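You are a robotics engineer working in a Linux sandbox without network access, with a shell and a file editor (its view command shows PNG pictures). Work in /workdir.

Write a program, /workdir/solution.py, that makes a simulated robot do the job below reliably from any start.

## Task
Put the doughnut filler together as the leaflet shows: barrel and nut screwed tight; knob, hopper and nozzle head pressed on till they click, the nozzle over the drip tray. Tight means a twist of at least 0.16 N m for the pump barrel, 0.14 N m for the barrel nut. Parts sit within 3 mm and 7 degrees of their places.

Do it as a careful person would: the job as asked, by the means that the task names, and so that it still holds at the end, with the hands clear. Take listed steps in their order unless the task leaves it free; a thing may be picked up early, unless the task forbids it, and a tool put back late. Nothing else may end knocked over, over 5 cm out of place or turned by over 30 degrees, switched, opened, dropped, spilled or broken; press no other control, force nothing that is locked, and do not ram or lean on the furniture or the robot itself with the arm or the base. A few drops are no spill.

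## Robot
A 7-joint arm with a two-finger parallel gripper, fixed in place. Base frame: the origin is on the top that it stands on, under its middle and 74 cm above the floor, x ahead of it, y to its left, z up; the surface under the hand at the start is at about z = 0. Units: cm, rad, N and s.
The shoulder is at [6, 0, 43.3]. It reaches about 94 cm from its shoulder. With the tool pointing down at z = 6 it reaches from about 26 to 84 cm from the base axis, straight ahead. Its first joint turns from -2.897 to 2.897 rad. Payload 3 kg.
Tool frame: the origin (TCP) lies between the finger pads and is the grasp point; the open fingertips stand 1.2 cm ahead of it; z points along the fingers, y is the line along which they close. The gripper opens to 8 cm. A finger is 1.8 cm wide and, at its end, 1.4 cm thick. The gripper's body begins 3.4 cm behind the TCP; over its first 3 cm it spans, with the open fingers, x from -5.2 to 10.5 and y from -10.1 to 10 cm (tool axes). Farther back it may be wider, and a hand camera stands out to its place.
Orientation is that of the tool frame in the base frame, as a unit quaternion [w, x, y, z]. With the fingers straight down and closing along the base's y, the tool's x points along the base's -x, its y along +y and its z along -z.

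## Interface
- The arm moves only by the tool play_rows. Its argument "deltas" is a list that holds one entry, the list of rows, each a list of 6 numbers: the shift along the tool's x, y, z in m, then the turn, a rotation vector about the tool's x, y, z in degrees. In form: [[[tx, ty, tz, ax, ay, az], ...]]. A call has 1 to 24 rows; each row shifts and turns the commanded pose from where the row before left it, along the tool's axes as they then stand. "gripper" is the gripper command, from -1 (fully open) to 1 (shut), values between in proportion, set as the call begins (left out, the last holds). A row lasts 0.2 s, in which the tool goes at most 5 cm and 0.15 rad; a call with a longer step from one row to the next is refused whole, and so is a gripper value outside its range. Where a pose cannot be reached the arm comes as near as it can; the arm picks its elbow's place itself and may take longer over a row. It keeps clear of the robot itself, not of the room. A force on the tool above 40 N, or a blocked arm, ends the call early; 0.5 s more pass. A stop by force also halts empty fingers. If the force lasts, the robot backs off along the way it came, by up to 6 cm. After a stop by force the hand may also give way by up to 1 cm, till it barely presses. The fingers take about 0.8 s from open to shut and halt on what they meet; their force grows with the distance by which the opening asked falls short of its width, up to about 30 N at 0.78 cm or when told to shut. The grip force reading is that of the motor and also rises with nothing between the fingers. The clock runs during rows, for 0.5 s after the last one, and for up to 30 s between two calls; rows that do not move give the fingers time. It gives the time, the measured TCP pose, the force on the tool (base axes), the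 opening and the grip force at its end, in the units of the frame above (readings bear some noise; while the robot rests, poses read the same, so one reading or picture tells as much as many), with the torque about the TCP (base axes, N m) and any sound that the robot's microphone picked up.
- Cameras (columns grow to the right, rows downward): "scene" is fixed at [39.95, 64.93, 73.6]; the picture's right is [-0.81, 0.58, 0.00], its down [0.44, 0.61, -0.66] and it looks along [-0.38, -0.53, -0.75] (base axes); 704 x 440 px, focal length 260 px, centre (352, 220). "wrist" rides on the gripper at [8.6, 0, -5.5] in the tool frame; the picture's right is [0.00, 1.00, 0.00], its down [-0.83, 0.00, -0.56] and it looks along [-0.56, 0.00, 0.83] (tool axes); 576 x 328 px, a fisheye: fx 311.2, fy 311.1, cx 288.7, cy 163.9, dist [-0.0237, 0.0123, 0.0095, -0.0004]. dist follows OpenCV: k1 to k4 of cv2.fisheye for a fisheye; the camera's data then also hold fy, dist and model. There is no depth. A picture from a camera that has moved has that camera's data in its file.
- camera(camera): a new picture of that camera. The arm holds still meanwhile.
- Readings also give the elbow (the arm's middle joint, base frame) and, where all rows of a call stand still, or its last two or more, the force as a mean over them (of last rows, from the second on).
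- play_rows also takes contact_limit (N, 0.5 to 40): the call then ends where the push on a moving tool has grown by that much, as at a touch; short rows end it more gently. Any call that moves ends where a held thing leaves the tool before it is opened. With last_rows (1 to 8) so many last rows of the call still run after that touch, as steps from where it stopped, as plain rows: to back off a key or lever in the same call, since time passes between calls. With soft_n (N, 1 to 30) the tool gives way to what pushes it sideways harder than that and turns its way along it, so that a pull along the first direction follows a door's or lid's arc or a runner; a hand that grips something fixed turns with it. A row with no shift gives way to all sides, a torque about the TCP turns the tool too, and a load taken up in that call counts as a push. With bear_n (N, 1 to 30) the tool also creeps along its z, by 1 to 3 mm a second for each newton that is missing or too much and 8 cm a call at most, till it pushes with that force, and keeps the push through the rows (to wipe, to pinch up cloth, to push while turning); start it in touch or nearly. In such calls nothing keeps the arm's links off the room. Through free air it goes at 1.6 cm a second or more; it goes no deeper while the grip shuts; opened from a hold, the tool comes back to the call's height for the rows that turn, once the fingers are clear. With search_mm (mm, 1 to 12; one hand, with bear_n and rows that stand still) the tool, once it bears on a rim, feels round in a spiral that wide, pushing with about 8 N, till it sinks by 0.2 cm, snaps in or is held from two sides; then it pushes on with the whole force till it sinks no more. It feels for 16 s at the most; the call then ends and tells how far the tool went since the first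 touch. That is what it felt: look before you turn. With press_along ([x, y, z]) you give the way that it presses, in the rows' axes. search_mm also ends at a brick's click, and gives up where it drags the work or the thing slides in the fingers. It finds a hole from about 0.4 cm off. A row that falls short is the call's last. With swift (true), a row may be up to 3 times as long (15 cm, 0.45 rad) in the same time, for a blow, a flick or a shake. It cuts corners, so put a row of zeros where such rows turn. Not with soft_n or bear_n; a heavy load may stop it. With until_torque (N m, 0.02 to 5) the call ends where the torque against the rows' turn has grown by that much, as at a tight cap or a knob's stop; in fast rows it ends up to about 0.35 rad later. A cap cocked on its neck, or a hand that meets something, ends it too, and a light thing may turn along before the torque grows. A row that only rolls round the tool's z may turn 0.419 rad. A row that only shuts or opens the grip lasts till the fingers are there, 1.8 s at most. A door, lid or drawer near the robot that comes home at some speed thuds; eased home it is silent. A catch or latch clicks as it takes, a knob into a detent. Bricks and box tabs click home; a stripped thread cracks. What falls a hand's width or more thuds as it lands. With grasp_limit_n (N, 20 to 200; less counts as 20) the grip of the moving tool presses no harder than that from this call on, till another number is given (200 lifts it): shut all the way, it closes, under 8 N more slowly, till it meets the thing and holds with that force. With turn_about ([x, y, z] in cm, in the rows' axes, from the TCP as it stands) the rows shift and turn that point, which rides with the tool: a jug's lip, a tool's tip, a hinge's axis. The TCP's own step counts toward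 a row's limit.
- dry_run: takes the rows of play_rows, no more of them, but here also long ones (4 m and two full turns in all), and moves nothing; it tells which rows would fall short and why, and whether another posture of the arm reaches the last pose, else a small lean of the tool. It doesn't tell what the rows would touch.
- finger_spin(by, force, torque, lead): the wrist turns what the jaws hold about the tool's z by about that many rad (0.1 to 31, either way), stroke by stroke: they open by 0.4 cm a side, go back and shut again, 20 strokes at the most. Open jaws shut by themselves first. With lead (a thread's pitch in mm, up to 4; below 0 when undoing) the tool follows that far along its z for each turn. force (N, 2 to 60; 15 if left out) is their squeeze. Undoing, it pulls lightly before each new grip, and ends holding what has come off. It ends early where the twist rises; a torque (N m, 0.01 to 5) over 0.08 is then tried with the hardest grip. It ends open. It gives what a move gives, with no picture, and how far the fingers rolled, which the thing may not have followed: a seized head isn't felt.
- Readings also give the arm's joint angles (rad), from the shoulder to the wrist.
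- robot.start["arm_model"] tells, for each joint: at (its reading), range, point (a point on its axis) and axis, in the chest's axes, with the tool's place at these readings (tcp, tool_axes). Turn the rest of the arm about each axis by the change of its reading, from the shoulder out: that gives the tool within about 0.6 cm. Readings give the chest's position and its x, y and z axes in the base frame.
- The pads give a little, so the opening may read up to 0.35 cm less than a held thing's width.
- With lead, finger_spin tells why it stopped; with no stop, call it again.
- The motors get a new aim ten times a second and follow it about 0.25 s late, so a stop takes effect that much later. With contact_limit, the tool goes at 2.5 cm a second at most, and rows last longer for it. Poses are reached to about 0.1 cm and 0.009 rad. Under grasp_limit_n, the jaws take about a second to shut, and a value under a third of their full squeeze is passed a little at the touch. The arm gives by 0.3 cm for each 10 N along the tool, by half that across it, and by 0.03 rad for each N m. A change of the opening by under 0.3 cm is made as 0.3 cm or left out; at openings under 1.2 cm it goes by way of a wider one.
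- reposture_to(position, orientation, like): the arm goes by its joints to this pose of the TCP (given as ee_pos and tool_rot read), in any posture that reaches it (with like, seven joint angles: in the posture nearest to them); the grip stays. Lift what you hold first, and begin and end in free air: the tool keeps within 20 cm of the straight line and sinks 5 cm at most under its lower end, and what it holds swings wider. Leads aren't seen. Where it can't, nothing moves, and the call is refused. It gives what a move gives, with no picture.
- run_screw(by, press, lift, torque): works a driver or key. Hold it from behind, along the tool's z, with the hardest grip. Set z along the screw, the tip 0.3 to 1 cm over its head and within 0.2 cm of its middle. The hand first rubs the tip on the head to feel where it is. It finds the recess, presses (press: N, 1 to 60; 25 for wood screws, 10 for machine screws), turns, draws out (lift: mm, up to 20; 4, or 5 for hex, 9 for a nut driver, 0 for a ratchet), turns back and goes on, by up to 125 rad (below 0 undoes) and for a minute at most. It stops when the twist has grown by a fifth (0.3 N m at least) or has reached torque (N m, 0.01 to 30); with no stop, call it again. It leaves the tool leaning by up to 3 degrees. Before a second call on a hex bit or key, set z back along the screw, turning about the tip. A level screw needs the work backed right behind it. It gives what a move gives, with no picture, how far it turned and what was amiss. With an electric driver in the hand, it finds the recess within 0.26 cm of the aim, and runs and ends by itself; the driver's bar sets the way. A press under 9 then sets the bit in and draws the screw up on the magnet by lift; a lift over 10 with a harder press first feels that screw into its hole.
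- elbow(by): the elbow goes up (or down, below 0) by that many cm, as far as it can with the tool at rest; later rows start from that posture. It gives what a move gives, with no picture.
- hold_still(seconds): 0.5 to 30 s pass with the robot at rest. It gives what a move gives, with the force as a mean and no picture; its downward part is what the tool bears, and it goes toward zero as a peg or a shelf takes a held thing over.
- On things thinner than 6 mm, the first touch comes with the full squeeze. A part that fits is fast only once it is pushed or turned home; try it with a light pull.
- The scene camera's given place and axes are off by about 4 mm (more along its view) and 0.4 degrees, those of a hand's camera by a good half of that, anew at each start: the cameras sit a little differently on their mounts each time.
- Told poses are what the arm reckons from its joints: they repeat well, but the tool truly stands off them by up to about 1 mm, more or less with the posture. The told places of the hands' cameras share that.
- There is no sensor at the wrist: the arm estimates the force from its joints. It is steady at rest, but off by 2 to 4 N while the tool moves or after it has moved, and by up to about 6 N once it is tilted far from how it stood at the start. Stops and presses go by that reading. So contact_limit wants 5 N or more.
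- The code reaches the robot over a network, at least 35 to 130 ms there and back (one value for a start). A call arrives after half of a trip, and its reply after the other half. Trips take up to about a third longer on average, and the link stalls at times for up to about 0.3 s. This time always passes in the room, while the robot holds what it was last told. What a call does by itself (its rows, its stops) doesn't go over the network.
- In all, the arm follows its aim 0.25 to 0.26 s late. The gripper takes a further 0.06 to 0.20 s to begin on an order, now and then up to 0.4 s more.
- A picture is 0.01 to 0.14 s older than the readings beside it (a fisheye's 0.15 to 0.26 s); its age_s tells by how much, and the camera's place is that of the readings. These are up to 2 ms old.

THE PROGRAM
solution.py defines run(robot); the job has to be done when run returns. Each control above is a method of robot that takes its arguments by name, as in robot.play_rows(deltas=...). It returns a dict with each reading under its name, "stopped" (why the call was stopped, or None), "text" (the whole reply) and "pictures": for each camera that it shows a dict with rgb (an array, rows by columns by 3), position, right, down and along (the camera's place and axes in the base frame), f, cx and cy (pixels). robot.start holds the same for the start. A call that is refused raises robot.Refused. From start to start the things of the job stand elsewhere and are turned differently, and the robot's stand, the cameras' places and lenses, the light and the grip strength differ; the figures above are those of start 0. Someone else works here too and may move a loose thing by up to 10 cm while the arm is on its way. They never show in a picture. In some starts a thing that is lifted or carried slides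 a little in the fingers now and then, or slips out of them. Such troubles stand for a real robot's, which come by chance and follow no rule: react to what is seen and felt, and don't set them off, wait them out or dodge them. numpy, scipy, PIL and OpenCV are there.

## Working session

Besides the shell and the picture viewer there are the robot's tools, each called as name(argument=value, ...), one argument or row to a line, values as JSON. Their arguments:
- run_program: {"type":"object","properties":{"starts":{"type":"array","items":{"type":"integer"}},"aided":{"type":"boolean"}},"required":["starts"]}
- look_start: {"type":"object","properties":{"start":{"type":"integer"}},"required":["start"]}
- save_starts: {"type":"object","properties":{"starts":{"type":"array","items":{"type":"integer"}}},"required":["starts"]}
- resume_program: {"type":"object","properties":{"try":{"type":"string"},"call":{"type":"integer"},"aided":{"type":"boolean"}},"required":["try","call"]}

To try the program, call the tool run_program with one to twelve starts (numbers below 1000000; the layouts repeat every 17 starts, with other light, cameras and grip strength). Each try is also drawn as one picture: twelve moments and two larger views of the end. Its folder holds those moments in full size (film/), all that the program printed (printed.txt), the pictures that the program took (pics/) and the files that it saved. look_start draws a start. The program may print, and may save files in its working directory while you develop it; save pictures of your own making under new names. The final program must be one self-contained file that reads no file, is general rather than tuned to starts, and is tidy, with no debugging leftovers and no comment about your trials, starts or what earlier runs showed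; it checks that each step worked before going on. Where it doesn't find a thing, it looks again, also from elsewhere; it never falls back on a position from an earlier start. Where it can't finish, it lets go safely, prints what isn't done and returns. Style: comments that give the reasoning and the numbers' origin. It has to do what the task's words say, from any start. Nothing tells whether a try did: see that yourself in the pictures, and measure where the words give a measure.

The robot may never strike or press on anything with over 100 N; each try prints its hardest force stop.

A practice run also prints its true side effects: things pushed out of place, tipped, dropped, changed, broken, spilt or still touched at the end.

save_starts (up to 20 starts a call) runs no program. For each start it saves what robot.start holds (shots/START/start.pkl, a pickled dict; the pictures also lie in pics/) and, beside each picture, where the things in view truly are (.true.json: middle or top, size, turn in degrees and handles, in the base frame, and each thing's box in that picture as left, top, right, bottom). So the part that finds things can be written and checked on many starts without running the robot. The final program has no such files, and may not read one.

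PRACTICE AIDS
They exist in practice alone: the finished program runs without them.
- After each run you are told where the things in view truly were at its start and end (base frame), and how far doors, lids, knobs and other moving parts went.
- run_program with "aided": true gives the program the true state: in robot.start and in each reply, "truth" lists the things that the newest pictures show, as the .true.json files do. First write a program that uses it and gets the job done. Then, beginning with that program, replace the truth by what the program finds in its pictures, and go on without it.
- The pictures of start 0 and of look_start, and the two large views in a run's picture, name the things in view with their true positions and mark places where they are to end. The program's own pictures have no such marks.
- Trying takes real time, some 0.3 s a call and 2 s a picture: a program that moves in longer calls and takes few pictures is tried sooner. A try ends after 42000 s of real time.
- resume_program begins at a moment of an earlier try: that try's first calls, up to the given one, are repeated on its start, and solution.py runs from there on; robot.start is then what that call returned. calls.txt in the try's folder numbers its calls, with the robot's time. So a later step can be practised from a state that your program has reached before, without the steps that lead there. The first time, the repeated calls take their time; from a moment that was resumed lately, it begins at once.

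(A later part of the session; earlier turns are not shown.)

```bash
cd /workdir && cat dev/src/b_kin.py; sed -n 1,112p dev/src/a_head.py
```

```text
# -------------------------------------------------------------- kinematics

def turns(axis, angles):
    """Rotations about one axis for an array of angles."""
    skew, angles = np.cross(np.eye(3), axis), np.asarray(angles)[..., None, None]
    return np.eye(3) + np.sin(angles) * skew + (1 - np.cos(angles)) * (skew @ skew)


class Kinematics:
    """The arm of robot.start["arm_model"]; stretched upward, it turns about z, y, z, y, z, y, z."""

    def __init__(self, start):
        model = start["arm_model"]
        self.low, self.high = np.array(model["range"]).T
        frames, points = self.frames(np.array(model["at"])), np.array(model["point"])
        self.shoulder = start["chest position"] + points[1]
        self.upper = (points[3] - points[1]) @ frames[2]
        self.fore = (points[5] - points[3]) @ frames[3]
        self.hand = (model["tcp"] - points[5]) @ frames[5]

    @staticmethod
    def frames(q):
        """The axes of each link for postures q."""
        frames = [np.eye(3)]
        for j in range(7):
            frames.append(frames[-1] @ turns(EY if j % 2 else EZ, q[..., j]))
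        return frames[1:]

    def links(self, q):
        """Poses of the forearm at the elbow, the forearm at the wrist, the wrist and the tool."""
        frames = self.frames(q)
        elbow = self.shoulder + frames[2] @ self.upper
        wrist = elbow + frames[3] @ self.fore
        return (Pose(elbow, frames[3]), Pose(wrist, frames[4]), Pose(wrist, frames[5]),
                Pose(wrist + frames[5] @ self.hand, frames[6]))

    def tool(self, q):
        return self.links(q)[3]

    def solutions(self, pose):
        """All postures for a pose, and their strain (inf where there is none).

        Given the last joint, the wrist's place follows; its distance from the shoulder gives the
        elbow, its direction the two wrist joints (two ways), and the shoulder turns the rest.
        """
        q7 = np.repeat(spaced(self.low[6], self.high[6], 0.05), 2)
        way = np.resize([1, -1], len(q7))
        R6 = pose.R @ turns(EZ, -q7)
        span = np.einsum("nij,ni->nj", R6, pose.p - R6 @ self.hand - self.shoulder)
        upper, fore = np.linalg.norm(self.upper), np.linalg.norm(self.fore)
        bend = ((span ** 2).sum(1) - upper ** 2 - fore ** 2) / (2 * upper * fore)
        q4 = angle_between(self.upper, self.fore) + np.arccos(np.clip(bend, -1, 1))
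        span4 = turns(EY, -q4) @ self.upper + self.fore
        rise = span4[:, 2] / np.hypot(span[:, 0], span[:, 2])
        q6 = wrap(way * np.arccos(np.clip(rise, -1, 1)) - np.arctan2(span[:, 0], span[:, 2]))
        q5 = wrap(bearing(span4) - bearing(np.einsum("nij,nj->ni", turns(EY, q6), span)))
        R3 = R6 @ turns(EY, -q6) @ turns(EZ, -q5) @ turns(EY, -q4)
        side = np.where(R3[:, 2, 0] < 0, 1, -1)
        q = np.stack([bearing(R3[:, :, 2] * side[:, None]), side * np.arccos(np.clip(R3[:, 2, 2], -1, 1)),
                      np.arctan2(side * R3[:, 2, 1], -side * R3[:, 2, 0]), q4, q5, q6, q7], 1)
        room = np.minimum(q - self.low, self.high - q)
        room[:, 3] = np.minimum(room[:, 3], np.arccos(np.clip(bend, -1, 1)) / 2)
        # Strain is about 0 in an easy posture, 1 and more near a joint's end or with the elbow leaning.
        strain = 3 * (np.clip(1 - room / 0.3, 0, 1) ** 2).sum(1) + 5 * R3[:, 2, 1] ** 2 + 0.15 * q5 ** 2
        elbow_up = np.cross(R3[:, :, 1], EZ) @ (pose.p - 21 * pose.axis - self.shoulder) > 0
        return q, np.where((np.abs(bend) < 1) & (np.abs(rise) < 1) & (room.min(1) > 0.02) & elbow_up, strain, np.inf)

    def postures(self, poses):
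        """Postures that run through the poses with the last joint at rest, and the worst strain."""
        q, strain = map(np.array, zip(*[self.solutions(pose) for pose in poses]))
        worst = strain.max(0) + 0.2 * q[0, :, 2] ** 2
        return q[:, worst.argmin()], worst.min()

    def nearest(self, q, pose):
        """The posture for a pose that is most like q, and its strain."""
        options, strain = self.solutions(pose)
        best = np.argmin(np.linalg.norm(options - q, axis=1) + 0.1 * strain)
        return options[best], strain[best]


"""Assembles the doughnut filler in the order of its leaflet."""
import heapq
from collections import namedtuple
from copy import copy
from itertools import islice, product, takewhile

import cv2
import numpy as np
from scipy.spatial import cKDTree
from scipy.spatial.transform import Rotation

EX, EY, EZ = np.eye(3)


class Trouble(Exception):
    """A step did not work; the text says what was seen or felt."""


class OutOfReach(Trouble):
    """No move was found for something, so none was made."""


# ---------------------------------------------------------------- geometry

def unit(v):
    v = np.asarray(v, float)
    return v / (np.linalg.norm(v, axis=-1, keepdims=True) + 1e-12)


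def turn(vector):
    return Rotation.from_rotvec(vector).as_matrix()


def turn_vector(matrix):
    return Rotation.from_matrix(matrix).as_rotvec()


def angle_between(a, b):
    return float(np.arctan2(np.linalg.norm(np.cross(a, b)), np.dot(a, b)))


def swing(a, b):
    """The shortest rotation that takes direction a to direction b."""
    return turn(unit(np.cross(a, b)) * angle_between(a, b))


def wrap(angle):
    return (angle + np.pi) % (2 * np.pi) - np.pi


def spaced(low, high, step):
    """Middles of equal cells, about step wide, between low and high."""
    count = max(1, int(round((high - low) / step)))
    return low + (np.arange(count) + 0.5) * (high - low) / count


def heading(angle):
    return np.stack([np.cos(angle), np.sin(angle), np.zeros_like(angle)], -1)


def bearing(v):
    return np.arctan2(v[..., 1], v[..., 0])


class Pose:
    """A rigid placement: position p (cm) and axes R (columns)."""

    def __init__(self, p=(0, 0, 0), R=np.eye(3)):
        self.p, self.R = np.array(p, float), np.array(R, float)

    def __matmul__(self, other):
        return Pose(self.p + self.R @ other.p, self.R @ other.R)

    @property
    def inverse(self):
        return Pose(-self.p @ self.R, self.R.T)

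    @property
    def axis(self):
        return self.R[:, 2]

    @property
    def tilt(self):
        return angle_between(self.axis, EZ)

    def place(self, points):
        return np.asarray(points, float) @ self.R.T + self.p

    def local(self, points):
        return (points - self.p) @ self.R

    def shifted(self, shift):
        return Pose(self.p + shift, self.R)

    def turned(self, rotation, about):
        return Pose(about + rotation @ (self.p - about), rotation @ self.R)

    def toward(self, other, share):
        return Pose(self.p + share * (other.p - self.p),
                    self.R @ turn(share * turn_vector(self.R.T @ other.R)))

    def gap(self, other):
        """Distance and angle to another pose."""
        return (np.linalg.norm(other.p - self.p),
                np.linalg.norm(turn_vector(self.R.T @ other.R)))


def hand_axes(yaw, pitch=0.0):
    """Fingers down, camera looking along yaw; pitch > 0 lowers the camera's side."""
    return turn(EZ * yaw) @ np.diag([-1.0, 1, -1]) @ turn(-EY * pitch)
```

```bash
cd /workdir && cat dev/src/k_job.py
```

```text
# ------------------------------------------------------------ moving parts

def resting_poses(shape, rest, spot):
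    poses = turned_about(shape.resting(rest, spot), EZ, spot)
    if abs(rest[2, 2]) > 0.99:
        return poses
    return [p for pose in poses[::2] for p in lookalikes(shape, pose)[::12]]


class Handler:
    """Takes parts up, carries them and sets them down."""

    def __init__(self, arm, work):
        self.arm, self.work = arm, work
        self.thing = None       # the part last taken up
        self.apparent, self.clarity = None, 0.0     # its pose in the hand as first seen, and how well it showed

    def pick(self, thing, plan):
        arm, shape, grip, way = self.arm, thing.shape, plan.grip, plan.pick
        arm.grip(grip.opening, grasp_limit_n=200)
        arm.travel(self.work.room(), way)
        # A part found again just where it seemed to be gone is only hard to see from above.
        faint = np.linalg.norm(thing.middle - thing.missed_at) < 0.5
        for stop in (way.near, way.tool):
            if not faint and not self.work.shows([arm.look()], thing, least=BARE):
                thing.missed_at = thing.middle
                raise Trouble("it is no longer where it was seen")
            arm.feel_to(stop)
        # A full grip would fold a seal ring; 9 mm under its size holds it with about 3 N.
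        arm.grip(grip.width - 0.9 if shape is SEAL else 0)
        if shape is not SEAL and (arm.width < 0.1 or abs(arm.width - grip.width) > 0.45):
            raise Trouble(f"the fingers shut to {arm.width:.1f} cm, not {grip.width:.1f} cm")
        pose = way.tool @ grip.tool.inverse
        arm.held = Held(shape, arm.pose.inverse @ pose)
        self.thing, thing.pose, thing.leads = thing, None, [pose]
        # One picture misjudges depth, but later ones err alike: compared with it they show a slide.
        views = [arm.look()]
        seen = fit(shape, pose, views, [0.3, 0.05, 0.3, 0.005, 0.05, 0.005], 0.5, arm.pose.R)
        self.apparent, self.clarity = arm.pose.inverse @ seen, edge_match(shape, seen, views)
        arm.move(way.top)

    def check_hold(self, view):
        """Looks whether the part is still in the fingers, and allows for its sliding or swinging in them."""
        arm = self.arm
        shape, pose = arm.held.shape, arm.pose @ arm.held.pose
        if shape is SEAL:
            if not arm.has_ring(view):
                arm.held = None
                raise Trouble("it is no longer in the fingers")
            return
        if not self.apparent:
            return
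        apparent, pads = arm.pose @ self.apparent, arm.pose.place([0, 0, 0.3])
        match, rise = fit_height(shape, apparent, [view], -1.5, 0.0)
        if match > SEEN and rise < -0.2:
            arm.held = Held(shape, arm.pose.inverse @ pose.shifted(EZ * rise))
        elif match < min(BARE, 0.6 * self.clarity):
            swings = [turn(arm.pose.R[:, 1] * angle) for angle in spaced(-1.6, 1.6, 0.05)]
            matches = [edge_match(shape, apparent.turned(rotation, pads), [view]) for rotation in swings]
            if max(matches) > match + 0.03:     # good enough to set it down by, but not to fit it
                arm.held = Held(shape, arm.pose.inverse @ pose.turned(swings[np.argmax(matches)], pads))
                self.apparent = None
                raise Trouble("it has swung round in the fingers")

    def carry(self, way, goal, height):
        """Brings the held part to height cm above goal; gives the tool's pose that puts it there."""
        arm = self.arm
        arm.travel(self.work.room(), way)
        view = arm.look()
        self.check_hold(view)
        if goal.p[2] >= DECK - 0.1 and not self.work.shows([view], self.work.base, 0.6):
            raise Trouble("the filler is not where it was")
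        tool = goal @ arm.held.pose.inverse
        arm.move(tool.shifted(EZ * height))
        return tool

    def release(self, pose, way):
        arm = self.arm
        arm.held, self.thing.pose, self.thing.leads = None, pose, []
        arm.grip(arm.width + 1.1)
        arm.rise(max(4, way.top.p[2] - arm.aim.p[2]))

    def set_down(self, way, goal):
        """Lowers the held part till it touches, slowly from where it would if it had swung round in the fingers."""
        arm = self.arm
        points = goal.place(arm.held.shape.cloud) - way.tool.p
        swung = np.linalg.norm(points, axis=1).max() + points[:, 2].min()
        tool = self.carry(way, goal, min(1.8 + swung, way.top.p[2] - way.tool.p[2]))
        if arm.line(tool.shifted(EZ * 1.2), contact_limit=10):
            arm.line(tool.shifted(-EZ * 0.4), 1.0, contact_limit=5)
        self.release(goal, way)
        self.thing = None

    def stage(self, thing, rests, off=np.inf):
        """A plan that puts the part on a free spot, in the first of these rests that can be had.

        The spot is a hand's width (20 cm) or more from the point off.
        """
        room = self.work.room(thing)
        spots = list(islice((p for p in room.free_spots(thing.middle) if np.linalg.norm(p - off) > 20), 3))
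        for rest, spot in product(rests, spots):
            plan = plan_move(thing.shape, room, thing.pose, room, resting_poses(thing.shape, rest, spot), 4)
            if plan.grip:
                return plan
        return NO_PLAN

    def put_aside(self, thing, off=np.inf):
        self.work.locate(thing)
        plan = self.stage(thing, thing.shape.releases, off)
        if plan.grip:
            self.pick(thing, plan)
            self.set_down(plan.place, plan.goal)

    def push_free(self, thing):
        """Slides a part out of a place where the hand cannot grip it."""
        arm, work = self.arm, self.work
        way, stroke = plan_push(thing, work.room(thing), work.room())
        if not way.tool:
            raise Trouble("there is no way to take hold of it")
        arm.grip(0)
        arm.travel(work.room(), way)
        arm.feel_to(way.near)
        arm.feel_to(way.tool)
        arm.line(way.tool.shifted(stroke), contact_limit=10)
        thing.leads = [thing.pose.shifted(arm.pose.p - way.tool.p)]
        arm.move(arm.aim.shifted(-0.7 * unit(stroke)))
        arm.move(arm.aim.shifted(way.top.p - way.tool.p))

    def clear_round(self, thing):
        """Puts aside the neighbouring part that most keeps the hand from this one, or else pushes it free."""
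        work = self.work
        distance = {t: np.linalg.norm(t.middle - thing.middle) for t in work.known(thing) if t.loose}
        near = sorted((t for t in distance if distance[t] < 18), key=distance.get)
        if pick_cost(thing, work.room(thing, *near)) < pick_cost(thing, work.room(thing)):
            self.put_aside(min(near, key=lambda t: pick_cost(thing, work.room(thing, t))), thing.middle)
        else:
            self.push_free(thing)

    def fetch(self, thing, seat, height):
        """Takes a part up so that it can go straight down onto its seat from height cm above.

        One that lies, or stands awkwardly, is first stood up on a free spot: it is then seen
        and held more exactly.
        """
        shape, work = thing.shape, self.work
        goals = turned_about(seat, EZ, seat.p) if shape.round else [seat]
        for moves in range(5):
            work.locate(thing)
            room, goal_room = work.room(thing), work.room(thing, work=seat.p)
            plan = direct = plan_move(shape, room, thing.pose, goal_room, goals, height)
            if direct.cost > 2.5:
                aside = self.stage(thing, shape.rests[:1])
                if aside.cost < direct.cost + 2 and plan_move(shape, room, aside.goal, goal_room, goals, height,
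                                                              direct.cost - 2).grip:
                    plan = aside
            if not plan.grip or not moves and (plan.grip.skew or plan.pick.cost > 5):       # in a tight place
                lying = self.stage(thing, shape.releases[1:])
                plan = lying if lying.cost < plan.cost - 1 else plan
            if not plan.grip:
                self.clear_round(thing)
                continue
            self.pick(thing, plan)
            if plan is direct:
                return plan
            self.set_down(plan.place, plan.goal)
        raise Trouble("it could not be stood up")

    def retreat(self):
        """After trouble: puts a held part aside, and brings the open hand up into free air."""
        arm, thing = self.arm, self.thing
        if not arm.held:
            arm.grip(arm.width + 1.1)
            if thing and thing.loose:       # a lost part is first sought under the hand
                thing.pose, thing.astray = thing.pose or Pose(arm.pose.p * [1, 1, 0]), True
        room = self.work.room()
        near = [t for t in self.work.fitted if np.linalg.norm((t.pose.p - arm.pose.p)[:2]) < 6]
        top = max([room.safe_height] + [t.pose.p[2] + t.shape.height + 1 for t in near])
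        arm.line(arm.aim.shifted(EZ * max(0.5, top - room.lowest(arm.aim, arm.held))), contact_limit=25)
        if arm.held:
            shape, in_hand = arm.held
            for rest, spot in product(shape.releases, islice(room.free_spots(arm.pose.p), 3)):
                tools = [pose @ in_hand.inverse for pose in resting_poses(shape, rest, spot)]
                way = best_approach(room, tools, arm.width + 1, 4, arm.held)
                if way.tool:
                    return self.set_down(way, way.tool @ in_hand)


# ------------------------------------------------------------------ the job

# Heights (cm) of a part's underside, measured by touch: at which it clears what it goes onto,
# under which it has surely entered, down to which the fingers take it, the highest at which it is
# seen when let go there (the spring's coils look alike one turn up), and at its seat.
Step = namedtuple("Step", "shape port clear entered lowest left seat")
STEPS = [Step(VALVE, INLET, 7.4, 6.3, 5.2, 5.65, 5.2),
         Step(VALVE, OUTLET, 7.4, 6.3, 5.2, 5.65, 5.2),
         Step(SEAL, INLET, 8.8, 7.9, 7.0, 8.2, 5.2),
         Step(SEAL, OUTLET, 8.8, 7.9, 7.0, 8.2, 5.2),
         Step(BARREL, PUMP, 6.55, 6.2, 5.85, 6.3, 5.25),
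         Step(SPRING, PUMP, 13.75, 12.0, 10.9, 8.3, 6.45),
         Step(PISTON, PUMP, 13.75, 12.3, 11.5, 12.1, 11.5),
         Step(NUT, PUMP, 20.5, 14.2, 13.3, 13.9, 12.7),
         Step(DOSE, PUMP, 20.5, 18.0, 16.9, 14.8, 14.3),
         Step(KNOB, PUMP, 20.5, 20.1, 19.65, 20.3, 19.5),
         Step(HOPPER, INLET, 8.8, 6.9, 6.3, 7.1, 6.1),
         Step(NOZZLE, OUTLET, 8.8, 7.1, 6.8, 7.2, 6.1),
         Step(LID, INLET, 17.1, 16.7, 16.3, 16.8, 16.3)]
PITCH, THREAD = 0.2, 6 * np.pi      # both threads take three turns of 2 mm
GIVE = 0.03     # cm by which the arm yields to each newton along the tool
TRIES = 12


class Job:
    """Fits the parts, one step after the other."""

    def __init__(self, robot):
        self.arm = Arm(robot)
        self.work = Workplace(self.arm)
        self.handler = Handler(self.arm, self.work)
        self.start_afresh()

    def start_afresh(self):
        """Forgets what was heard and felt of the part last put on."""
        self.arm.heard = ""
        self.turned = 0.0       # how far it has been screwed
        self.jammed = False     # whether pressing has failed to seat it

    def seat(self, step):
        return self.work.base.pose @ Pose([*step.port[:2], step.seat])

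    def insert(self, step, thing):
        """Puts the part on its port as far as it goes in the fingers, and lets go."""
        arm = self.arm
        goal = self.seat(step).shifted(EZ * (step.lowest - step.seat))
        height = step.clear + 1.5 - step.lowest
        plan = self.handler.fetch(thing, goal, height)
        tool = self.handler.carry(plan.place, plan.goal, height)
        self.start_afresh()
        if step.shape is SEAL:      # once it is round the valve, let it spring back nearly round
            arm.line(tool.shifted(EZ * 0.9), contact_limit=6)
            arm.grip(4.25)
            arm.line(tool, 1.2, contact_limit=6)    # a first touch on the stub's rim is a mere jolt
        for feels_left in (2, 1, 0):
            arm.line(arm.aim.shifted(EZ * (tool.p[2] - 0.4 - arm.aim.p[2])), 1.2, contact_limit=6)
            if arm.pose.p[2] - tool.p[2] < step.entered - step.lowest:
                break
            if not feels_left:
                raise Trouble(f"it stuck {arm.pose.p[2] - tool.p[2]:.1f} cm too high")
            arm.bear(10, 1, search_mm=5)
        if step.shape in (KNOB, NOZZLE) and "snap" not in arm.heard:
            arm.bear(28, 1.6)
        self.handler.release(self.seat(step), plan.place)

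    def in_place(self, step, thing):
        """Whether the part is seen on its port, as low as it goes without being fastened."""
        seat = self.seat(step)
        if not thing.pose or np.linalg.norm((thing.pose.p - seat.p)[:2]) > 6:
            return False
        match, height = self.work.sight_on(thing, seat, step.clear - step.seat)
        # A level seal ring shows nearly all its edges, one cocked by 15 degrees 0.8 of them.
        # Pressing mostly rights such a ring; one that has jammed instead is put on anew.
        least = SURE if step.shape is not SEAL else 0.85 if self.jammed else 0.7
        return match > least and step.seat + height < step.left

    def reach(self, seat, height, width, leans=(0.0,)):
        """Brings the fingertips, opened to width, to this height over a seat."""
        room, best = self.work.room(work=seat.p), NO_APPROACH
        for lean in leans:
            tool = Pose([*seat.p[:2], height], hand_axes(0, lean)) @ Pose([-PAD * np.sign(lean), 0, -1.2])
            way = best_approach(room, turned_about(tool, EZ, seat.p), width, 2.5, limit=best.cost - 8 * abs(lean))
            if way.cost < best.cost - 8 * abs(lean):
                best = way
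        if not best.tool:
            raise Trouble("the hand cannot get over it")
        self.arm.grip(width)
        self.arm.travel(self.work.room(), best)
        self.arm.feel_to(best.tool)
        return best

    def press(self, step, width, force, sliding=False):
        """Pushes a part to its seat with the fingertips; gives how far above it they stopped.

        The hand is aimed under the seat by as much as the arm yields to this force. A sliding
        part takes a steady push that grows only at its seat, so the hand can stop right there.
        """
        arm, above = self.arm, step.left + 0.8 - step.seat
        way = self.reach(self.seat(step), step.seat + step.shape.height + above, width, (0.0, 0.15, -0.15, 0.3, -0.3))
        deepest = way.tool.shifted(-EZ * (above + GIVE * force))
        if not sliding:
            arm.line(deepest, 0.8, contact_limit=force + 3)
        elif arm.line(way.tool.shifted(-EZ * above), 0.8, contact_limit=force + 3):
            arm.line(deepest, 0.4, contact_limit=8)
        left = above + arm.pose.p[2] - way.tool.p[2]
        for _ in range(3):      # eased off: the pads may cling to the part, and the jolt grows with the speed
            if arm.rise(arm.pose.p[2] + 0.4 - arm.aim.p[2], 0.8):
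                break
        arm.move(way.top)
        return left

    def screw_barrel(self, seat):
        """Spins the barrel in by its upper end, to 0.4 N m: well over the 0.16 N m asked for."""
        arm = self.arm
        way = self.reach(seat, seat.p[2] + 6.7, 5.2)
        for _ in range(3):
            arm.spin(by=THREAD + 3, force=20, torque=0.4, lead=10 * PITCH)
            if arm.stopped:
                break
        tight = "torque asked for" in arm.stopped
        arm.grip(5.2)
        arm.rise(way.top.p[2] - arm.aim.p[2])
        if not tight:
            raise Trouble("it did not get tight")

    def nut_stroke(self, seat):
        """The widest easy turn, in steps of 0.1 rad, of a hand that leans 43 degrees to pass the rod."""
        room, kinematics = self.work.room(work=seat.p), self.arm.kinematics
        least, best = np.inf, None
        for first in spaced(0, 2 * np.pi, 0.25):
            poses = [Pose(seat.p + EZ * (1.15 - PITCH * angle / (2 * np.pi)), hand_axes(first - angle, -0.75))
                     @ Pose([0, 0, -0.3]) for angle in np.arange(25) * 0.1]
            way = room.approach(poses[0], 6.2, 3)
            q, worst = way.posture, way.cost
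            for count, pose in enumerate(poses):
                if worst >= least:
                    break
                before, (q, strain) = q, kinematics.nearest(q, pose)
                jump = np.inf if count and np.abs(q - before).max() > 0.3 else 0
                worst = max(worst, strain + jump + crowding(min(room.hand_gap(pose, 6.2), room.arm_gap(q))))
                if count > 3 and worst + 30 / count < least:
                    least, best = worst + 30 / count, (way, poses[:count + 1])
        if not best:
            raise Trouble("there is no room to turn it")
        return best

    def screw_nut(self, seat):
        """Turns the nut stroke by stroke, the last of the way in short ones, till it is tight.

        The twist reads off by up to 0.5 N m, depending on the posture; what it drops by as the
        fingers open is the true twist, to within about 0.15 N m. Only a mean over four short
        strokes is therefore believed, and it has to pass the 0.14 N m asked for by half.
        They differ in length, since the pads' hold changes along the nut's facets.
        """
        arm, twists = self.arm, []
        way, stroke = self.nut_stroke(seat)
        arm.grip(6.2)
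        arm.travel(self.work.room(), way)
        arm.feel_to(way.tool)
        while len(twists) < 4 or np.mean(twists[-4:]) < 0.21:
            if self.turned > 2 * THREAD:
                raise Trouble("it did not get tight")
            arm.grip(0, grasp_limit_n=20)       # the pads then slip before the thread takes harm
            if abs(arm.width - 4.9) > 0.4:
                raise Trouble("it is not between the fingers")
            to_go = int((THREAD - self.turned) / 0.1)
            steps = min(to_go if to_go > 0 else 2 + len(twists) % 4, len(stroke) - 1)
            self.turned += 0.1 * steps
            arm.follow(stroke[1:steps + 1])
            wound = arm.twist
            arm.grip(6.2)
            if to_go <= 0:
                twists.append(wound - arm.twist)
            arm.follow(stroke[steps - 1::-1])
        arm.move(way.top)

    def fasten(self, step, thing):
        """Presses or screws a part home; valves, spring, piston, dose ring and lid lie loose."""
        shape = step.shape
        if shape is SEAL:
            # The fingertips pass the 3 cm stub by 2 mm and ride on the ring.
            # If they stop short, it gets the whole force.
            self.jammed = self.press(step, 3.4, 28, sliding=True) > 0.1 and self.press(step, 3.4, 28) > 0.25
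            if self.jammed:
                raise Trouble("it did not go down its stub")
        elif shape in (BARREL, NUT):
            screw = self.screw_barrel if shape is BARREL else self.screw_nut
            screw(self.seat(step))
            # Unscrewed it stands 0.6 cm high; the pictures give its height to within 0.2 cm.
            if self.work.sight_on(thing, self.seat(step), 0.8)[1] > 0.4:
                raise Trouble("it has not gone down its thread")
        elif shape in (KNOB, HOPPER, NOZZLE):
            for force in (22, 30):
                if "snap" not in self.arm.heard:
                    self.press(step, 8 if shape is HOPPER else 0, force)
            if "snap" not in self.arm.heard:
                raise Trouble("it did not click")

    def fit_part(self, step, thing):
        if not self.in_place(step, thing):
            self.insert(step, thing)
            if not self.in_place(step, thing):
                raise Trouble("it is not seen in its place")
        thing.pose, thing.astray = self.seat(step), False
        self.fasten(step, thing)
        thing.loose = False
        self.work.fitted.append(thing)
        self.start_afresh()

    def make_way(self, thing):
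        """Puts a part aside if the growing filler would shut it in before its turn."""
        work = self.work
        earlier = takewhile(lambda step: step.shape is not thing.shape, STEPS)
        room = Room(self.arm, work.table, work.known(thing) + [Thing(step.shape, self.seat(step)) for step in earlier])
        later = pick_cost(thing, room) if thing.pose else 0
        if later > 5 and pick_cost(thing, work.room(thing)) < later - 2:
            self.handler.put_aside(thing)

    def persist(self, subject, action, *arguments, tries=TRIES):
        """Does an action; after trouble it frees the hand and tries again. Tells whether it worked."""
        for attempt in range(tries):
            try:
                if attempt:
                    place = self.arm.pose.p
                    self.handler.retreat()
                    self.work.check_base()
                    self.work.check_round(place)
                action(*arguments)
                return True
            except (Trouble, self.arm.robot.Refused, ValueError) as trouble:    # the last: a fit without data
                print(f"{subject}: {trouble}")
                self.arm.failed.append(self.arm.errand)
        return False

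    def assemble(self):
        """Does the steps in order, as far as they work."""
        work = self.work
        if not self.persist("looking round", work.take_stock, tries=3):
            return
        for thing in work.loose():
            if not self.persist(thing.shape.name, self.make_way, thing):
                return
        for step in STEPS:
            # Of two like parts, the one that stands upright is the easier.
            thing = min((t for t in work.loose() if t.shape is step.shape), key=lambda t: t.pose.tilt if t.pose else 4)
            if not self.persist(thing.shape.name, self.fit_part, step, thing):
                return


def run(robot):
    try:
        job = Job(robot)
    except Trouble as trouble:
        print(f"Nothing is fitted: {trouble}")
        return
    job.assemble()
    job.persist("clearing the hand", job.handler.retreat, tries=3)
    left = [step.shape.name for step in STEPS[len(job.work.fitted):]]
    print("Not fitted: " + ", ".join(left) if left else "The filler is put together.")
```

```bash
cd /workdir && cat dev/src/h_arm.py; ls dev; cat dev/mk.py; cat dev/ed.py
```

```text
# ------------------------------------------------------------------ the arm

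class Arm:
    """Moves the hand and keeps the newest readings.

    Rows count from the commanded pose, which the readings only scatter around; aim follows it.
    """

    def __init__(self, robot):
        self.robot, self.kinematics = robot, Kinematics(robot.start)
        self.mount = Pose()     # the hand camera's true place, seen from its told one
        self.held, self.heard = None, ""
        self.failed = []        # tool poses that led to trouble: a second try goes about it otherwise
        self.read(robot.start)
        self.aim = self.errand = self.pose
        self.camera = self.pose.inverse @ View(robot.start["pictures"]["wrist"]).camera

    def read(self, reply):
        w, x, y, z = reply["tool_rot"]
        self.pose = Pose(reply["ee_pos"], Rotation.from_quat([x, y, z, w]).as_matrix())
        self.joints, self.width = np.array(reply["joint angles"]), reply["width"]
        self.twist, self.stopped = reply["moment"][2], reply.get("stopped") or ""
        self.heard += str(reply.get("heard", ""))
        if self.stopped:
            self.aim = self.pose
        # A soft ring that comes off a stub narrows at once, which feels as if it had left.
        if self.held and (self.width < 0.06 or "left the tool" in self.stopped and not self.has_ring()):
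            self.held = None
            raise Trouble("it slipped out of the fingers")

    def follow(self, path, **options):
        """Goes through the poses, one a row; tells whether it got to the last."""
        for first in range(0, len(path), 24):
            poses = [self.aim, *path[first:first + 24]]
            steps = [a.inverse @ b for a, b in zip(poses, poses[1:])]
            rows = [np.r_[step.p / 100, np.degrees(turn_vector(step.R))].tolist() for step in steps]
            self.aim = poses[-1]
            self.read(self.robot.play_rows(deltas=[rows], **options))
            if self.stopped or self.pose.gap(self.aim)[0] > 1.3:    # 40 N bend the arm by 1.2 cm
                return False
        return True

    def line(self, goal, speed=10.0, **options):
        """Goes straight to goal at speed (cm/s); tells whether it got there."""
        start = self.aim
        distance, angle = start.gap(goal)
        count = int(max(distance / (0.2 * speed), angle / 0.1)) + 1
        arrived = self.follow([start.toward(goal, (i + 1) / count) for i in range(count)], **options)
        if "on the row's line" in self.stopped:
            self.aim = start.toward(goal, (self.pose.p - start.p) @ (goal.p - start.p) / (distance ** 2 + 1e-4))
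        return arrived

    def move(self, goal, speed=10.0):
        """A straight move through what should be free air."""
        if not self.line(goal, speed):
            raise Trouble(f"the arm did not get through: {self.stopped or 'it fell short'}")

    def feel_to(self, goal):
        """A slow straight move to a pose beside a thing; it stops at a touch of 10 N."""
        self.line(goal, contact_limit=10)
        if self.pose.gap(goal)[0] > 0.4:
            raise Trouble("the hand did not get down to it")

    def rise(self, height, speed=10.0):
        return self.line(self.aim.shifted(EZ * height), speed)

    def grip(self, width, **options):
        command = float(np.clip(1 - width / 4, -1, 1))
        self.read(self.robot.play_rows(deltas=[[[0.0] * 6]], gripper=command, **options))

    def bear(self, force, seconds, **options):
        """Pushes straight down with a steady force (N), following what gives way.

        The arm yields twice as much along the tool as across it, which would take a leaning
        hand sideways and cock the part; so the push is aimed a little toward the tool's axis.
        """
        along = -self.pose.R[2] * [0.7, 0.7, 1]
        self.read(self.robot.play_rows(deltas=[[[0.0] * 6] * round(5 * seconds)], bear_n=force,
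                                       press_along=along.tolist(), **options))
        self.aim = self.pose

    def spin(self, **options):
        self.read(self.robot.finger_spin(**options))
        self.aim = self.pose

    def swing(self, posture, goal=None, halvings=4):
        """Turns the joints evenly to a posture; a long or refused move is made in halves."""
        goal, middle = goal or self.kinematics.tool(posture), (self.joints + posture) / 2
        if np.linalg.norm(self.kinematics.tool(middle).p - (self.pose.p + goal.p) / 2) < 12:
            x, y, z, w = Rotation.from_matrix(goal.R).as_quat().tolist()
            try:
                reply = self.robot.reposture_to(position=goal.p.tolist(), orientation=[w, x, y, z],
                                                like=posture.tolist())
            except self.robot.Refused:
                reply = None
            if reply:
                self.aim = goal
                self.read(reply)
                if self.stopped:
                    raise Trouble(f"the arm was stopped: {self.stopped}")
                return
        if not halvings:
            self.move(goal)
            return
        self.swing(middle, None, halvings - 1)
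        self.swing(posture, goal, halvings - 1)

    def travel(self, room, approach):
        """From free air to the top of an approach."""
        self.errand = approach.tool
        *between, last = room.route(self.joints, approach.posture, self.width, self.held)
        for posture in between:
            self.swing(posture)
        self.swing(last, approach.top)

    def has_ring(self, view=None):
        """Whether a seal ring is in the fingers; squeezed oval, it still fills half of its place with blue."""
        if self.held.shape is not SEAL:
            return False
        view = view or self.look()
        uv = view.project((self.pose @ self.held.pose).place(SEAL.cloud))
        return sample(view.colours["blue"] * view.open, uv).sum() > 0.25 * sample(view.open, uv).sum()

    def look(self):
        view = View(self.robot.camera(camera="wrist")["pictures"]["wrist"], self.pose, self.width)
        view.camera = view.camera @ self.mount
        return view


cal.py
cam0.py
dbg.py
ed.py
exp_base.py
final_049.py
final_053.py
final_v1.py
final_v2.py
force.py
lib.py
mini.py
mk.py
mkexp.py
mont.py
nut.pkl
rec.py
rep.py
show.py
slips.py
src
src_old1
t211.py
tall.py
tblack.py
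tdrop.py
tfall.py
tfall2.py
tfind.py
thold.py
tnear.py
tnut.py
tnut2.py
tnut3.py
tpiv.py
tplan.py
tpush.py
trace.py
tspring.py
tstate.py
tsw.py
tsw2.py
world.py
x1.py
x2.py
x3_blob.txt
x_drop.py
x_ends.py
x_flip.py
x_keep.py
x_press.py
x_res.py
x_spring.py
"""usage: mk.py [extra.py]  -> solution.py from src (+ extra)"""
import glob,sys
s=''.join(open(f).read() for f in sorted(glob.glob('/workdir/dev/src/*.py')))
for f in sys.argv[1:]: s+='\n'+(sys.stdin.read() if f=='-' else open(f).read())
open('/workdir/solution.py','w').write(s.rstrip()+'\n'); compile(s,'solution.py','exec')
import subprocess
subprocess.run(['python3','-c','import runpy; runpy.run_path("/workdir/solution.py"); print("imports")'],cwd='/tmp')
def sub(f,a,b):
    import glob
    f=glob.glob('/workdir/dev/src/'+f+'*')[0]; s=open(f).read(); assert s.count(a)==1,(f,s.count(a),a); open(f,'w').write(s.replace(a,b))
def between(f,a,b,new):
    import glob
    f=glob.glob('/workdir/dev/src/'+f+'*')[0]; s=open(f).read(); assert s.count(a)==1,(f,s.count(a),a); i=s.index(a); j=s.index(b,i+1) if b else len(s); open(f,'w').write(s[:i]+new+s[j:])
```

```bash
cd /workdir && cat dev/tplan.py | head -50; echo ----; cat dev/world.py | head -40; echo ----; head -30 dev/tpush.py; echo ----; grep -n -E "STAND|PLATE|^BASE|DECK|STUB_TOP|INLET" dev/src/d_shapes.py dev/src/c_view.py dev/src/i_place.py | cut -c1-200; ls shots | wc -l; cat dev/dbg.py | head -60
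```

```text
exec(open('/workdir/dev/tfind.py').read().split("if __name__")[0])
def fake(s):
    k,tb,things=world(s); st=pickle.load(open(f'/workdir/shots/{s}/start.pkl','rb')); r=FA(); r.start=st; J=Job(r); W=J.work
    for t in things[1:]:
        x=[x for x in W.things if x.shape is t.shape and not x.pose][0]; x.pose=t.pose
        if t.shape is BASE: x.pose=truebase(s)
        elif x.loose: x.pose=x.pose.shifted(EZ*max(0,-x.pose.place(x.shape.cloud)[:,2].min()))
    if W.table.half.min()<40: W.table.half=W.table.half+50
    W.locate=lambda t:None; J.out=[]
    def pick(t,p): J.handler.thing=t; J.out.append(f"{nm(t.shape)}{'' if p.goal.p[2]>5 else '>S' if p.goal.tilt<.1 else '>L'} {np.degrees(p.grip.lean):.0f}/{p.pick.cost:.0f}/{p.place.cost:.0f}") if p.cost>3 or p.goal.p[2]<5 else 0
    def sd(w,g): J.handler.thing.pose=g
    J.handler.pick=pick; J.handler.set_down=sd; return J
if __name__=='__main__':
  for s in map(int,sys.argv[1:]):
    J=fake(s); W=J.work; t0=time.time()
    if hasattr(J,'make_way'): [J.make_way(t) for t in W.loose()]; J.out.append('//')
    for step in STEPS:
        t=min([t for t in W.loose() if t.shape is step.shape],key=lambda t:t.pose.tilt if t.pose else 4)
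        try:
            if t.pose: J.handler.fetch(t,J.seat(step).shifted(EZ*(step.lowest-step.seat)),step.clear+1.5-step.lowest)
        except Trouble as e: J.out.append(nm(t.shape)+' FAIL '+str(e)[:9])
        t.pose=J.seat(step); t.loose=False; W.fitted.append(t)
        if step.shape is NUT:
            try: w,p=J.nut_stroke(t.pose); J.out.append(f'str{len(p)}/{w.cost:.0f}')
            except Trouble: J.out.append('NOSTROKE')
    print(s,f'{time.time()-t0:.0f}s',', '.join(J.out),flush=True)
----
exec(open('/workdir/dev/cal.py').read())
SH['drying mat']=MAT
def world(s):
    st=pickle.load(open(f'/workdir/shots/{s}/start.pkl','rb')); k=Kinematics(st); tb=Table(View(st['pictures']['scene']))
    return k,tb,[Thing(STAND,Pose(),False)]+[Thing(SH[t['name']],truepose(t)) for t in alltruth(s) if t['name'] in SH]
----
exec(open('/workdir/dev/rep.py').read())
run,k=sys.argv[1],int(sys.argv[2]); s=int(run.split('start')[1]); x0,x1,y0,y1=map(float,sys.argv[3:7]); n=int(sys.argv[7]); rng=np.random.default_rng(1)
P=pics(run); shape=STEPS[k].shape; i=[i for i,p in enumerate(P) if p['step']==k][0]
_,J,W=state(run,i,s%17); t=[t for t in W.loose() if t.shape is shape][0]; room=W.room(t); out=[]
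for _ in range(n):
    while 1:
        R=shape.rests[rng.integers(len(shape.rests))]
        if shape is NOZZLE and abs(R[2,0])>.9: R=turn(EX*.24)@R
        spot=np.array([rng.uniform(x0,x1),rng.uniform(y0,y1),0]); spot[2]=room.ground(spot)
        pose=shape.resting(turn(EZ*rng.uniform(0,7))@R,spot); c=pose.place(shape.cloud)
        if room.tree.query(c)[0].min()>.35 and np.ptp(room.ground(c))==0 and spot[2]<1.5 and W.table.room(spot)>3 and not (np.abs(W.things[1].pose.local(spot)[:2])<[21,10]).all(): break
    t.pose=pose; t0=time.time(); c=pick_cost(t,room)
    if c==np.inf:
        w,st=plan_push(t,room,W.room())
        print(spot[:2].round(),'tilt%d'%np.degrees(pose.tilt),'NONE' if not w.tool else 'push%s c%.1f'%(st[:2].round(),w.cost),'%ds'%(time.time()-t0),end=' | ',flush=True)
    else: print('.',end='',flush=True)
----
dev/src/d_shapes.py:193:DECK, STUB_TOP = 5.2, 7.4       # the tops of the base's block and of its two valve stubs
dev/src/d_shapes.py:194:INLET, PUMP, OUTLET = (np.array([x, 3.5, DECK]) for x in (-8.6, 2.0, 10.0))
dev/src/d_shapes.py:195:BASE = Shape("filler base", "pale",
dev/src/d_shapes.py:197:             Block([-12.44, 0.07, 1.18], [12.44, 6.93, DECK], "steel"),
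dev/src/d_shapes.py:199:             Lathe([(0, 2.2, 1.5, 1.5, 0.87, "steel")], Pose(INLET)),
dev/src/d_shapes.py:208:PLATE = Block([-21, -13.5, 7.3], [14.2, 21.5, 10], "black")
dev/src/d_shapes.py:209:STAND = Shape("stand", "black", PLATE,
dev/src/i_place.py:16:        self.things = [Thing(STAND, Pose(), loose=False)]
dev/src/i_place.py:116:            port = base.pose.place((INLET, PUMP, OUTLET)[i % 3])
dev/src/i_place.py:133:        for port in (INLET, OUTLET):
38
import pickle,time
np.set_printoptions(suppress=True,linewidth=200,precision=2)
LOG=open('log.txt','w'); PICS=[]
def L(*a): print(*a,file=LOG,flush=True)
class Spy:
    def __init__(s,r): s.r=r; s.start=r.start; s.Refused=r.Refused; s.o=r.start; s.tag=''; s.n=0; s.all=open('all.txt','w'); s.truth=[]
    def __getattr__(s,name):
        def f(**k):
            try: o=getattr(s.r,name)(**k)
            except s.Refused as e: print('  refused',name,e,file=s.all,flush=True); raise
            s.n+=1
            if name=='camera':
                w,*v=s.o['tool_rot']; p=dict(o['pictures'][k['camera']]); s.truth=o.get('truth') or []
                p.update(tag=s.tag,n=s.n,p=np.array(s.o['ee_pos']),R=Rotation.from_quat([*v,w]).as_matrix(),width=s.o['width'],q=np.array(s.o['joint angles']),truth=o.get('truth')); PICS.append(p)
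                print(s.n,'camera',len(PICS)-1,s.tag,file=s.all,flush=True)
            elif 'ee_pos' in o:
                s.o=o; ex={a:b for a,b in o.items() if not a.startswith('stop') and a not in('text','clock','ee_pos','tool_rot','contact_force','moment','width','grasp_force','joint angles','elbow',"joints allow a turn about the tool's z of",'truth','pictures','chest position','chest axes','arm_model','mean force')}
                s.line=f"t{o['clock']} p{o['ee_pos']} F{o['contact_force']} Mz{o['moment'][2]} w{o['width']}/{o['grasp_force']:.0f} {(o.get('stopped') or '').split('; the commanded')[0].replace('the force on the tool changed by as much as was asked','touch')} {ex or ''}"
                print(s.n,name[:6],{a:b for a,b in k.items() if a not in('deltas','position','orientation','like')} or '',s.line,'q',np.array(o['joint angles']),file=s.all,flush=True)
            return o
        return f
RUN=run
def run(robot):
    global SPY
    SPY=Spy(robot)
    try: job(SPY)
    finally: pickle.dump(PICS,open('pics.pkl','wb'))
```

```bash
cd /workdir && cat dev/src/i_place.py
```

```text
# ------------------------------------------------------------ looking round

# Scores of a fit: bare table and wrong things stay under LIKELY, a clear sight is above SURE.
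LIKELY, SURE = 0.33, 0.5
# Shares of a shape's edges: an empty place shows less than BARE, a thing in good contrast more than SEEN.
BARE, SEEN = 0.3, 0.42


class Workplace:
    """What is known of the things on the table, and the looking that finds it out."""

    def __init__(self, arm):
        self.arm = arm
        self.table = Table(View(arm.robot.start["pictures"]["scene"]), arm.pose.p)
        # Big and plain things come first: what they cover cannot then be taken for a small one.
        self.things = [Thing(STAND, Pose(), loose=False)]
        self.things += [Thing(shape, loose=False) for shape in (LEAFLET, BASE, MAT, MAT)]
        self.things += [Thing(shape) for shape in (LID, HOPPER, BARREL, SEAL, SEAL, DOSE, NOZZLE, PISTON,
                                                   NUT, KNOB, VALVE, VALVE, SPRING)]
        self.base, self.fitted = self.things[2], []

    def loose(self):
        return [t for t in self.things if t.loose]

    def known(self, *without):
        return [t for t in self.things if t.pose and t not in without]

    def room(self, *without, work=None):
        return Room(self.arm, self.table, self.known(*without), work)

    def search(self, views, thing):
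        """A search among the other things; mats and what lies on them do not rule each other out."""
        others = [t for t in self.known(thing) if t.shape is not MAT or thing.shape is MAT]
        return Search(views, self.table, [(t.shape, t.pose) for t in others])

    def survey(self):
        """Pictures of the whole table from two arcs, with the hand above the leaflet's 27 cm."""
        arm, views = self.arm, []
        foot = arm.kinematics.shoulder * [1, 1, 0]
        inner, outer = ([35], -0.5, range(-90, 91, 30)), (range(62, 45, -2), -0.25, range(100, -101, -20))
        for radii, pitch, angles in (inner, outer):
            across = self.table.pose.R[:, self.table.half.argmin()]
            ahead = bearing(across * np.sign(across @ (self.table.pose.p - foot)))
            for yaw in ahead + np.radians(angles):
                room = self.room()
                for radius in radii:
                    tool = Pose(foot + heading(yaw) * radius + EZ * 32, hand_axes(yaw, pitch))
                    approach = room.approach(tool, arm.width, 0)
                    if approach.cost < 1:
                        arm.travel(room, approach)
                        views.append(arm.look())
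                        self.table.add(views[-1])
                        break
        return views

    def look_at(self, thing, target, earlier=(), pitches=(0.15, -0.15, -0.45)):
        """A clear, close picture of a point of a thing, from another side than the earlier ones."""
        arm, room, options = self.arm, self.room(), []
        others = self.room(thing)
        for rank, pitch in enumerate(pitches):
            for yaw in spaced(0, 2 * np.pi, 0.35):
                tool = Pose(R=hand_axes(yaw, pitch))
                camera = tool @ arm.camera
                tool = tool.shifted(target - camera.p)
                nearest = max(18, (room.lowest(tool) - room.safe_height) / camera.axis[2])
                sight = others.tree.query(target - camera.axis * np.arange(2.5, nearest)[:, None])[0].min()
                alike = sum(ramp(angle_between(camera.axis, unit(target - v.camera.p)), 0.8, 0) for v in earlier)
                options += [(0.5 * rank + 3 * ramp(sight, 2.0, 0.7) + 4 * alike + extra / 6,
                             tool.shifted(-camera.axis * (nearest + extra))) for extra in (0, 6, 12)]
        best, least = None, np.inf
        for cost, tool in sorted(options, key=lambda option: option[0]):
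            approach = room.approach(tool, arm.width, 0, limit=least - cost)
            if approach.tool:
                cost += approach.cost + 0.3 * np.abs(approach.posture - arm.joints).max()
                if cost < least:
                    best, least = approach, cost
        if best is None:
            raise OutOfReach(f"the {thing.shape.name} cannot be looked at from anywhere")
        arm.travel(room, best)
        return arm.look()

    def identify(self, things, views):
        """Looks for these things all over the table; gives those that it is not sure of."""
        doubtful = []
        for thing in things:
            thing.pose = None
        for thing in things:
            found = self.search(views, thing).find(thing.shape)
            thing.pose, *thing.leads = [f.pose for f in found if f.score >= found[0].score / 2] or [None]
            if not found or found[0].score < SURE:
                doubtful.append(thing)
        return doubtful

    def take_stock(self):
        self.arm.rise(max(0, 32 - self.arm.aim.p[2]))
        self.arm.mount = Pose()
        views = self.survey()
        self.identify([t for t in self.things if t.shape in (LEAFLET, BASE, MAT)], views)
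        if not self.base.pose:
            raise Trouble("the filler base is nowhere to be seen")
        self.measure_base()
        for view in views:
            view.camera = view.camera @ self.arm.mount
        for thing in self.identify(self.loose(), views):
            self.locate(thing)

    def move_base(self, pose):
        shift = pose @ self.base.pose.inverse
        for thing in [self.base, *self.fitted]:
            thing.pose = shift @ thing.pose

    def measure_base(self):
        """Fits the base and the camera's true place on the hand: views from all sides must agree."""
        base, views = self.base, []
        for i in range(6):
            port = base.pose.place((INLET, PUMP, OUTLET)[i % 3])
            views.append(self.look_at(base, port, views, (0.2, -0.1) if i % 2 else (-0.3, 0)))
            views[-1].screens = self.fitted
        for reach in (0.8, 0.3):
            flat = Pose(base.pose.p * [1, 1, 0], turn(EZ * bearing(base.pose.R[:, 0])))
            sighting = Sighting(BASE, flat, views, [0.5, 0.5, 0.005, 1e-4, 1e-4, 0.03])
            (pose,), error = fit_together([sighting], reach, [0.3] * 3 + [0.005] * 3)
            self.move_base(pose)
            self.arm.mount = self.arm.mount @ error
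            for view in views:
                view.camera = view.camera @ error

    def check_base(self):
        """Makes sure that the base has not been moved; else finds and measures it anew."""
        base, views = self.base, []
        if not base.pose:
            return
        for port in (INLET, OUTLET):
            views.append(self.look_at(base, base.pose.place(port), views))
        if not self.shows(views, base, 0.2):
            found = self.search(self.survey(), base).find(BASE, base.pose.p, 15)
            if not found:
                raise Trouble("the filler base is nowhere to be seen")
            self.move_base(found[0].pose)
            self.measure_base()

    def check_round(self, point):
        """Finds anew those parts that have left their places and may now be in the way at a point."""
        for thing in self.loose():
            if not thing.pose or thing.astray or thing.middle[2] > thing.shape.reach + 1:
                continue    # not at rest on the table, so it is sought in its own turn
            # The hand is 10 cm wide to each side, and a part may have been moved by as much.
            near = np.linalg.norm((thing.middle - point)[:2]) < 20 + thing.shape.reach
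            if near and not self.shows([self.look_at(thing, thing.middle)], thing, 1.0):
                self.locate(thing)

    def settled(self, shape, pose, views):
        """The pose fitted anew; a part that all but stands upright on the ground is known to stand flat."""
        ground = self.room().ground(pose.place(shape.cloud[shape.cloud[:, 2] == 0]))
        height = min(set(ground), key=lambda z: abs(z - pose.p[2]))
        if pose.tilt > 0.06 or abs(height - pose.p[2]) > 0.5:
            return fit(shape, pose, views, [0.2, 0.2, 0.1, 0.03, 0.03, 0.1], 0.2)
        flat = Pose([*pose.place(shape.middle)[:2], height], swing(pose.axis, EZ) @ pose.R)
        return fit(shape, flat, views, [0.2, 0.2, 0.002, 1e-4, 1e-4, 0.1], 0.2)

    def inspect(self, thing, guess, again=True):
        """The part's best fit in close pictures of a place, taken from three sides."""
        shape, views = thing.shape, []
        target = guess.place(shape.middle)
        try:
            for _ in range(3):
                views.append(self.look_at(thing, target, views))
        except OutOfReach:
            if len(views) < 2:
                return Found(0.0, None)
        search = self.search(views, thing)
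        found = [search.refine(shape, guess), *search.find(shape, target, 2 + shape.reach / 3)]
        if max(f.score for f in found) < SURE:
            found += search.find(shape, target, 14)
        # In doubt a part is upright; but an upright nut's few edges also match one that is upside down.
        favoured = -EZ if shape is NUT else EZ
        best = max(found, key=lambda f: f.score + 0.05 * (angle_between(f.pose.axis, favoured) < 0.35))
        if thing.astray and best.score < SURE:
            match = edge_match(shape, best.pose, views) if best.score > LIKELY else 0
            odd = EdgeSearch(views, self.known(thing)).find(shape, target, 12)
            best = odd if odd.score > max(SURE, match) else best
        if again and np.linalg.norm(best.pose.place(shape.middle) - target) > 3 and best.score > LIKELY / 2:
            closer = self.inspect(thing, best.pose, again=False)
            if closer.pose:
                return closer
        return Found(best.score, self.settled(shape, best.pose, views))

    def locate(self, thing):
        """Finds a part exactly: where it was last seen, else at other likely places, else anywhere.

        A faint match is believed only after a new look round has shown no better one.
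        """
        best = Found(0.0, None)
        for anew in (False, True):
            if anew or not thing.pose:
                self.identify(self.loose(), self.survey())
            guesses, visited = [thing.pose, *thing.leads], []
            if thing.astray and not anew:
                guesses += [self.base.pose @ Pose([x, 0, 3]) for x in (-6.5, 6.5)]
            if anew and thing.shape.colour == "black":      # from afar it hardly shows on a mat
                guesses[2:2] = [t.pose @ Pose([x, 0, 0.5]) for t in self.known() if t.shape is MAT for x in (-6, 6)]
            for guess in filter(None, guesses):
                place = guess.place(thing.shape.middle)
                unseen = all(np.linalg.norm(place - p) > 5 for p in visited)
                if unseen and best.score < SURE and len(visited) < (7 if anew else 4):
                    visited.append(place)
                    best = max(best, self.inspect(thing, guess), key=lambda f: f.score)
            thing.leads = []
            if best.score > (LIKELY if anew else (LIKELY + SURE) / 2):
                thing.pose, thing.astray = best.pose, False
                return
        raise Trouble("it is nowhere to be seen")

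    def shows(self, views, thing, within=0.4, least=SEEN):
        """Whether the views show a thing within so many cm of where it is thought to be."""
        arm, shape = self.arm, thing.shape
        in_hand = [Thing(arm.held.shape, arm.pose @ arm.held.pose)] if arm.held else []
        for view in views:
            view.screens = [t for t in self.known(thing) if t.shape is not MAT] + in_hand
        if share_in_sight(shape, thing.pose, views) < 0.5:
            return True     # hidden from here, so nothing speaks against it
        pose = fit(shape, thing.pose, views, [0.3, 0.3, 0.01, 0.003, 0.003, 0.02], 0.4)
        return edge_match(shape, pose, views) > least and pose.gap(thing.pose)[0] < within

    def sight_on(self, thing, seat, highest):
        """How well two pictures show a part on the upright line through its seat, and how high."""
        views = []
        for _ in range(2):
            views.append(self.look_at(thing, seat.place(1.5 * thing.shape.middle), views))
            views[-1].screens = [self.base, *self.fitted]
        return fit_height(thing.shape, seat, views, -0.2, highest)
```

save_starts(
  starts=[510],
)

```text
shots/510: start.pkl, pics/000_scene.true.json, pics/000_wrist.true.json
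```

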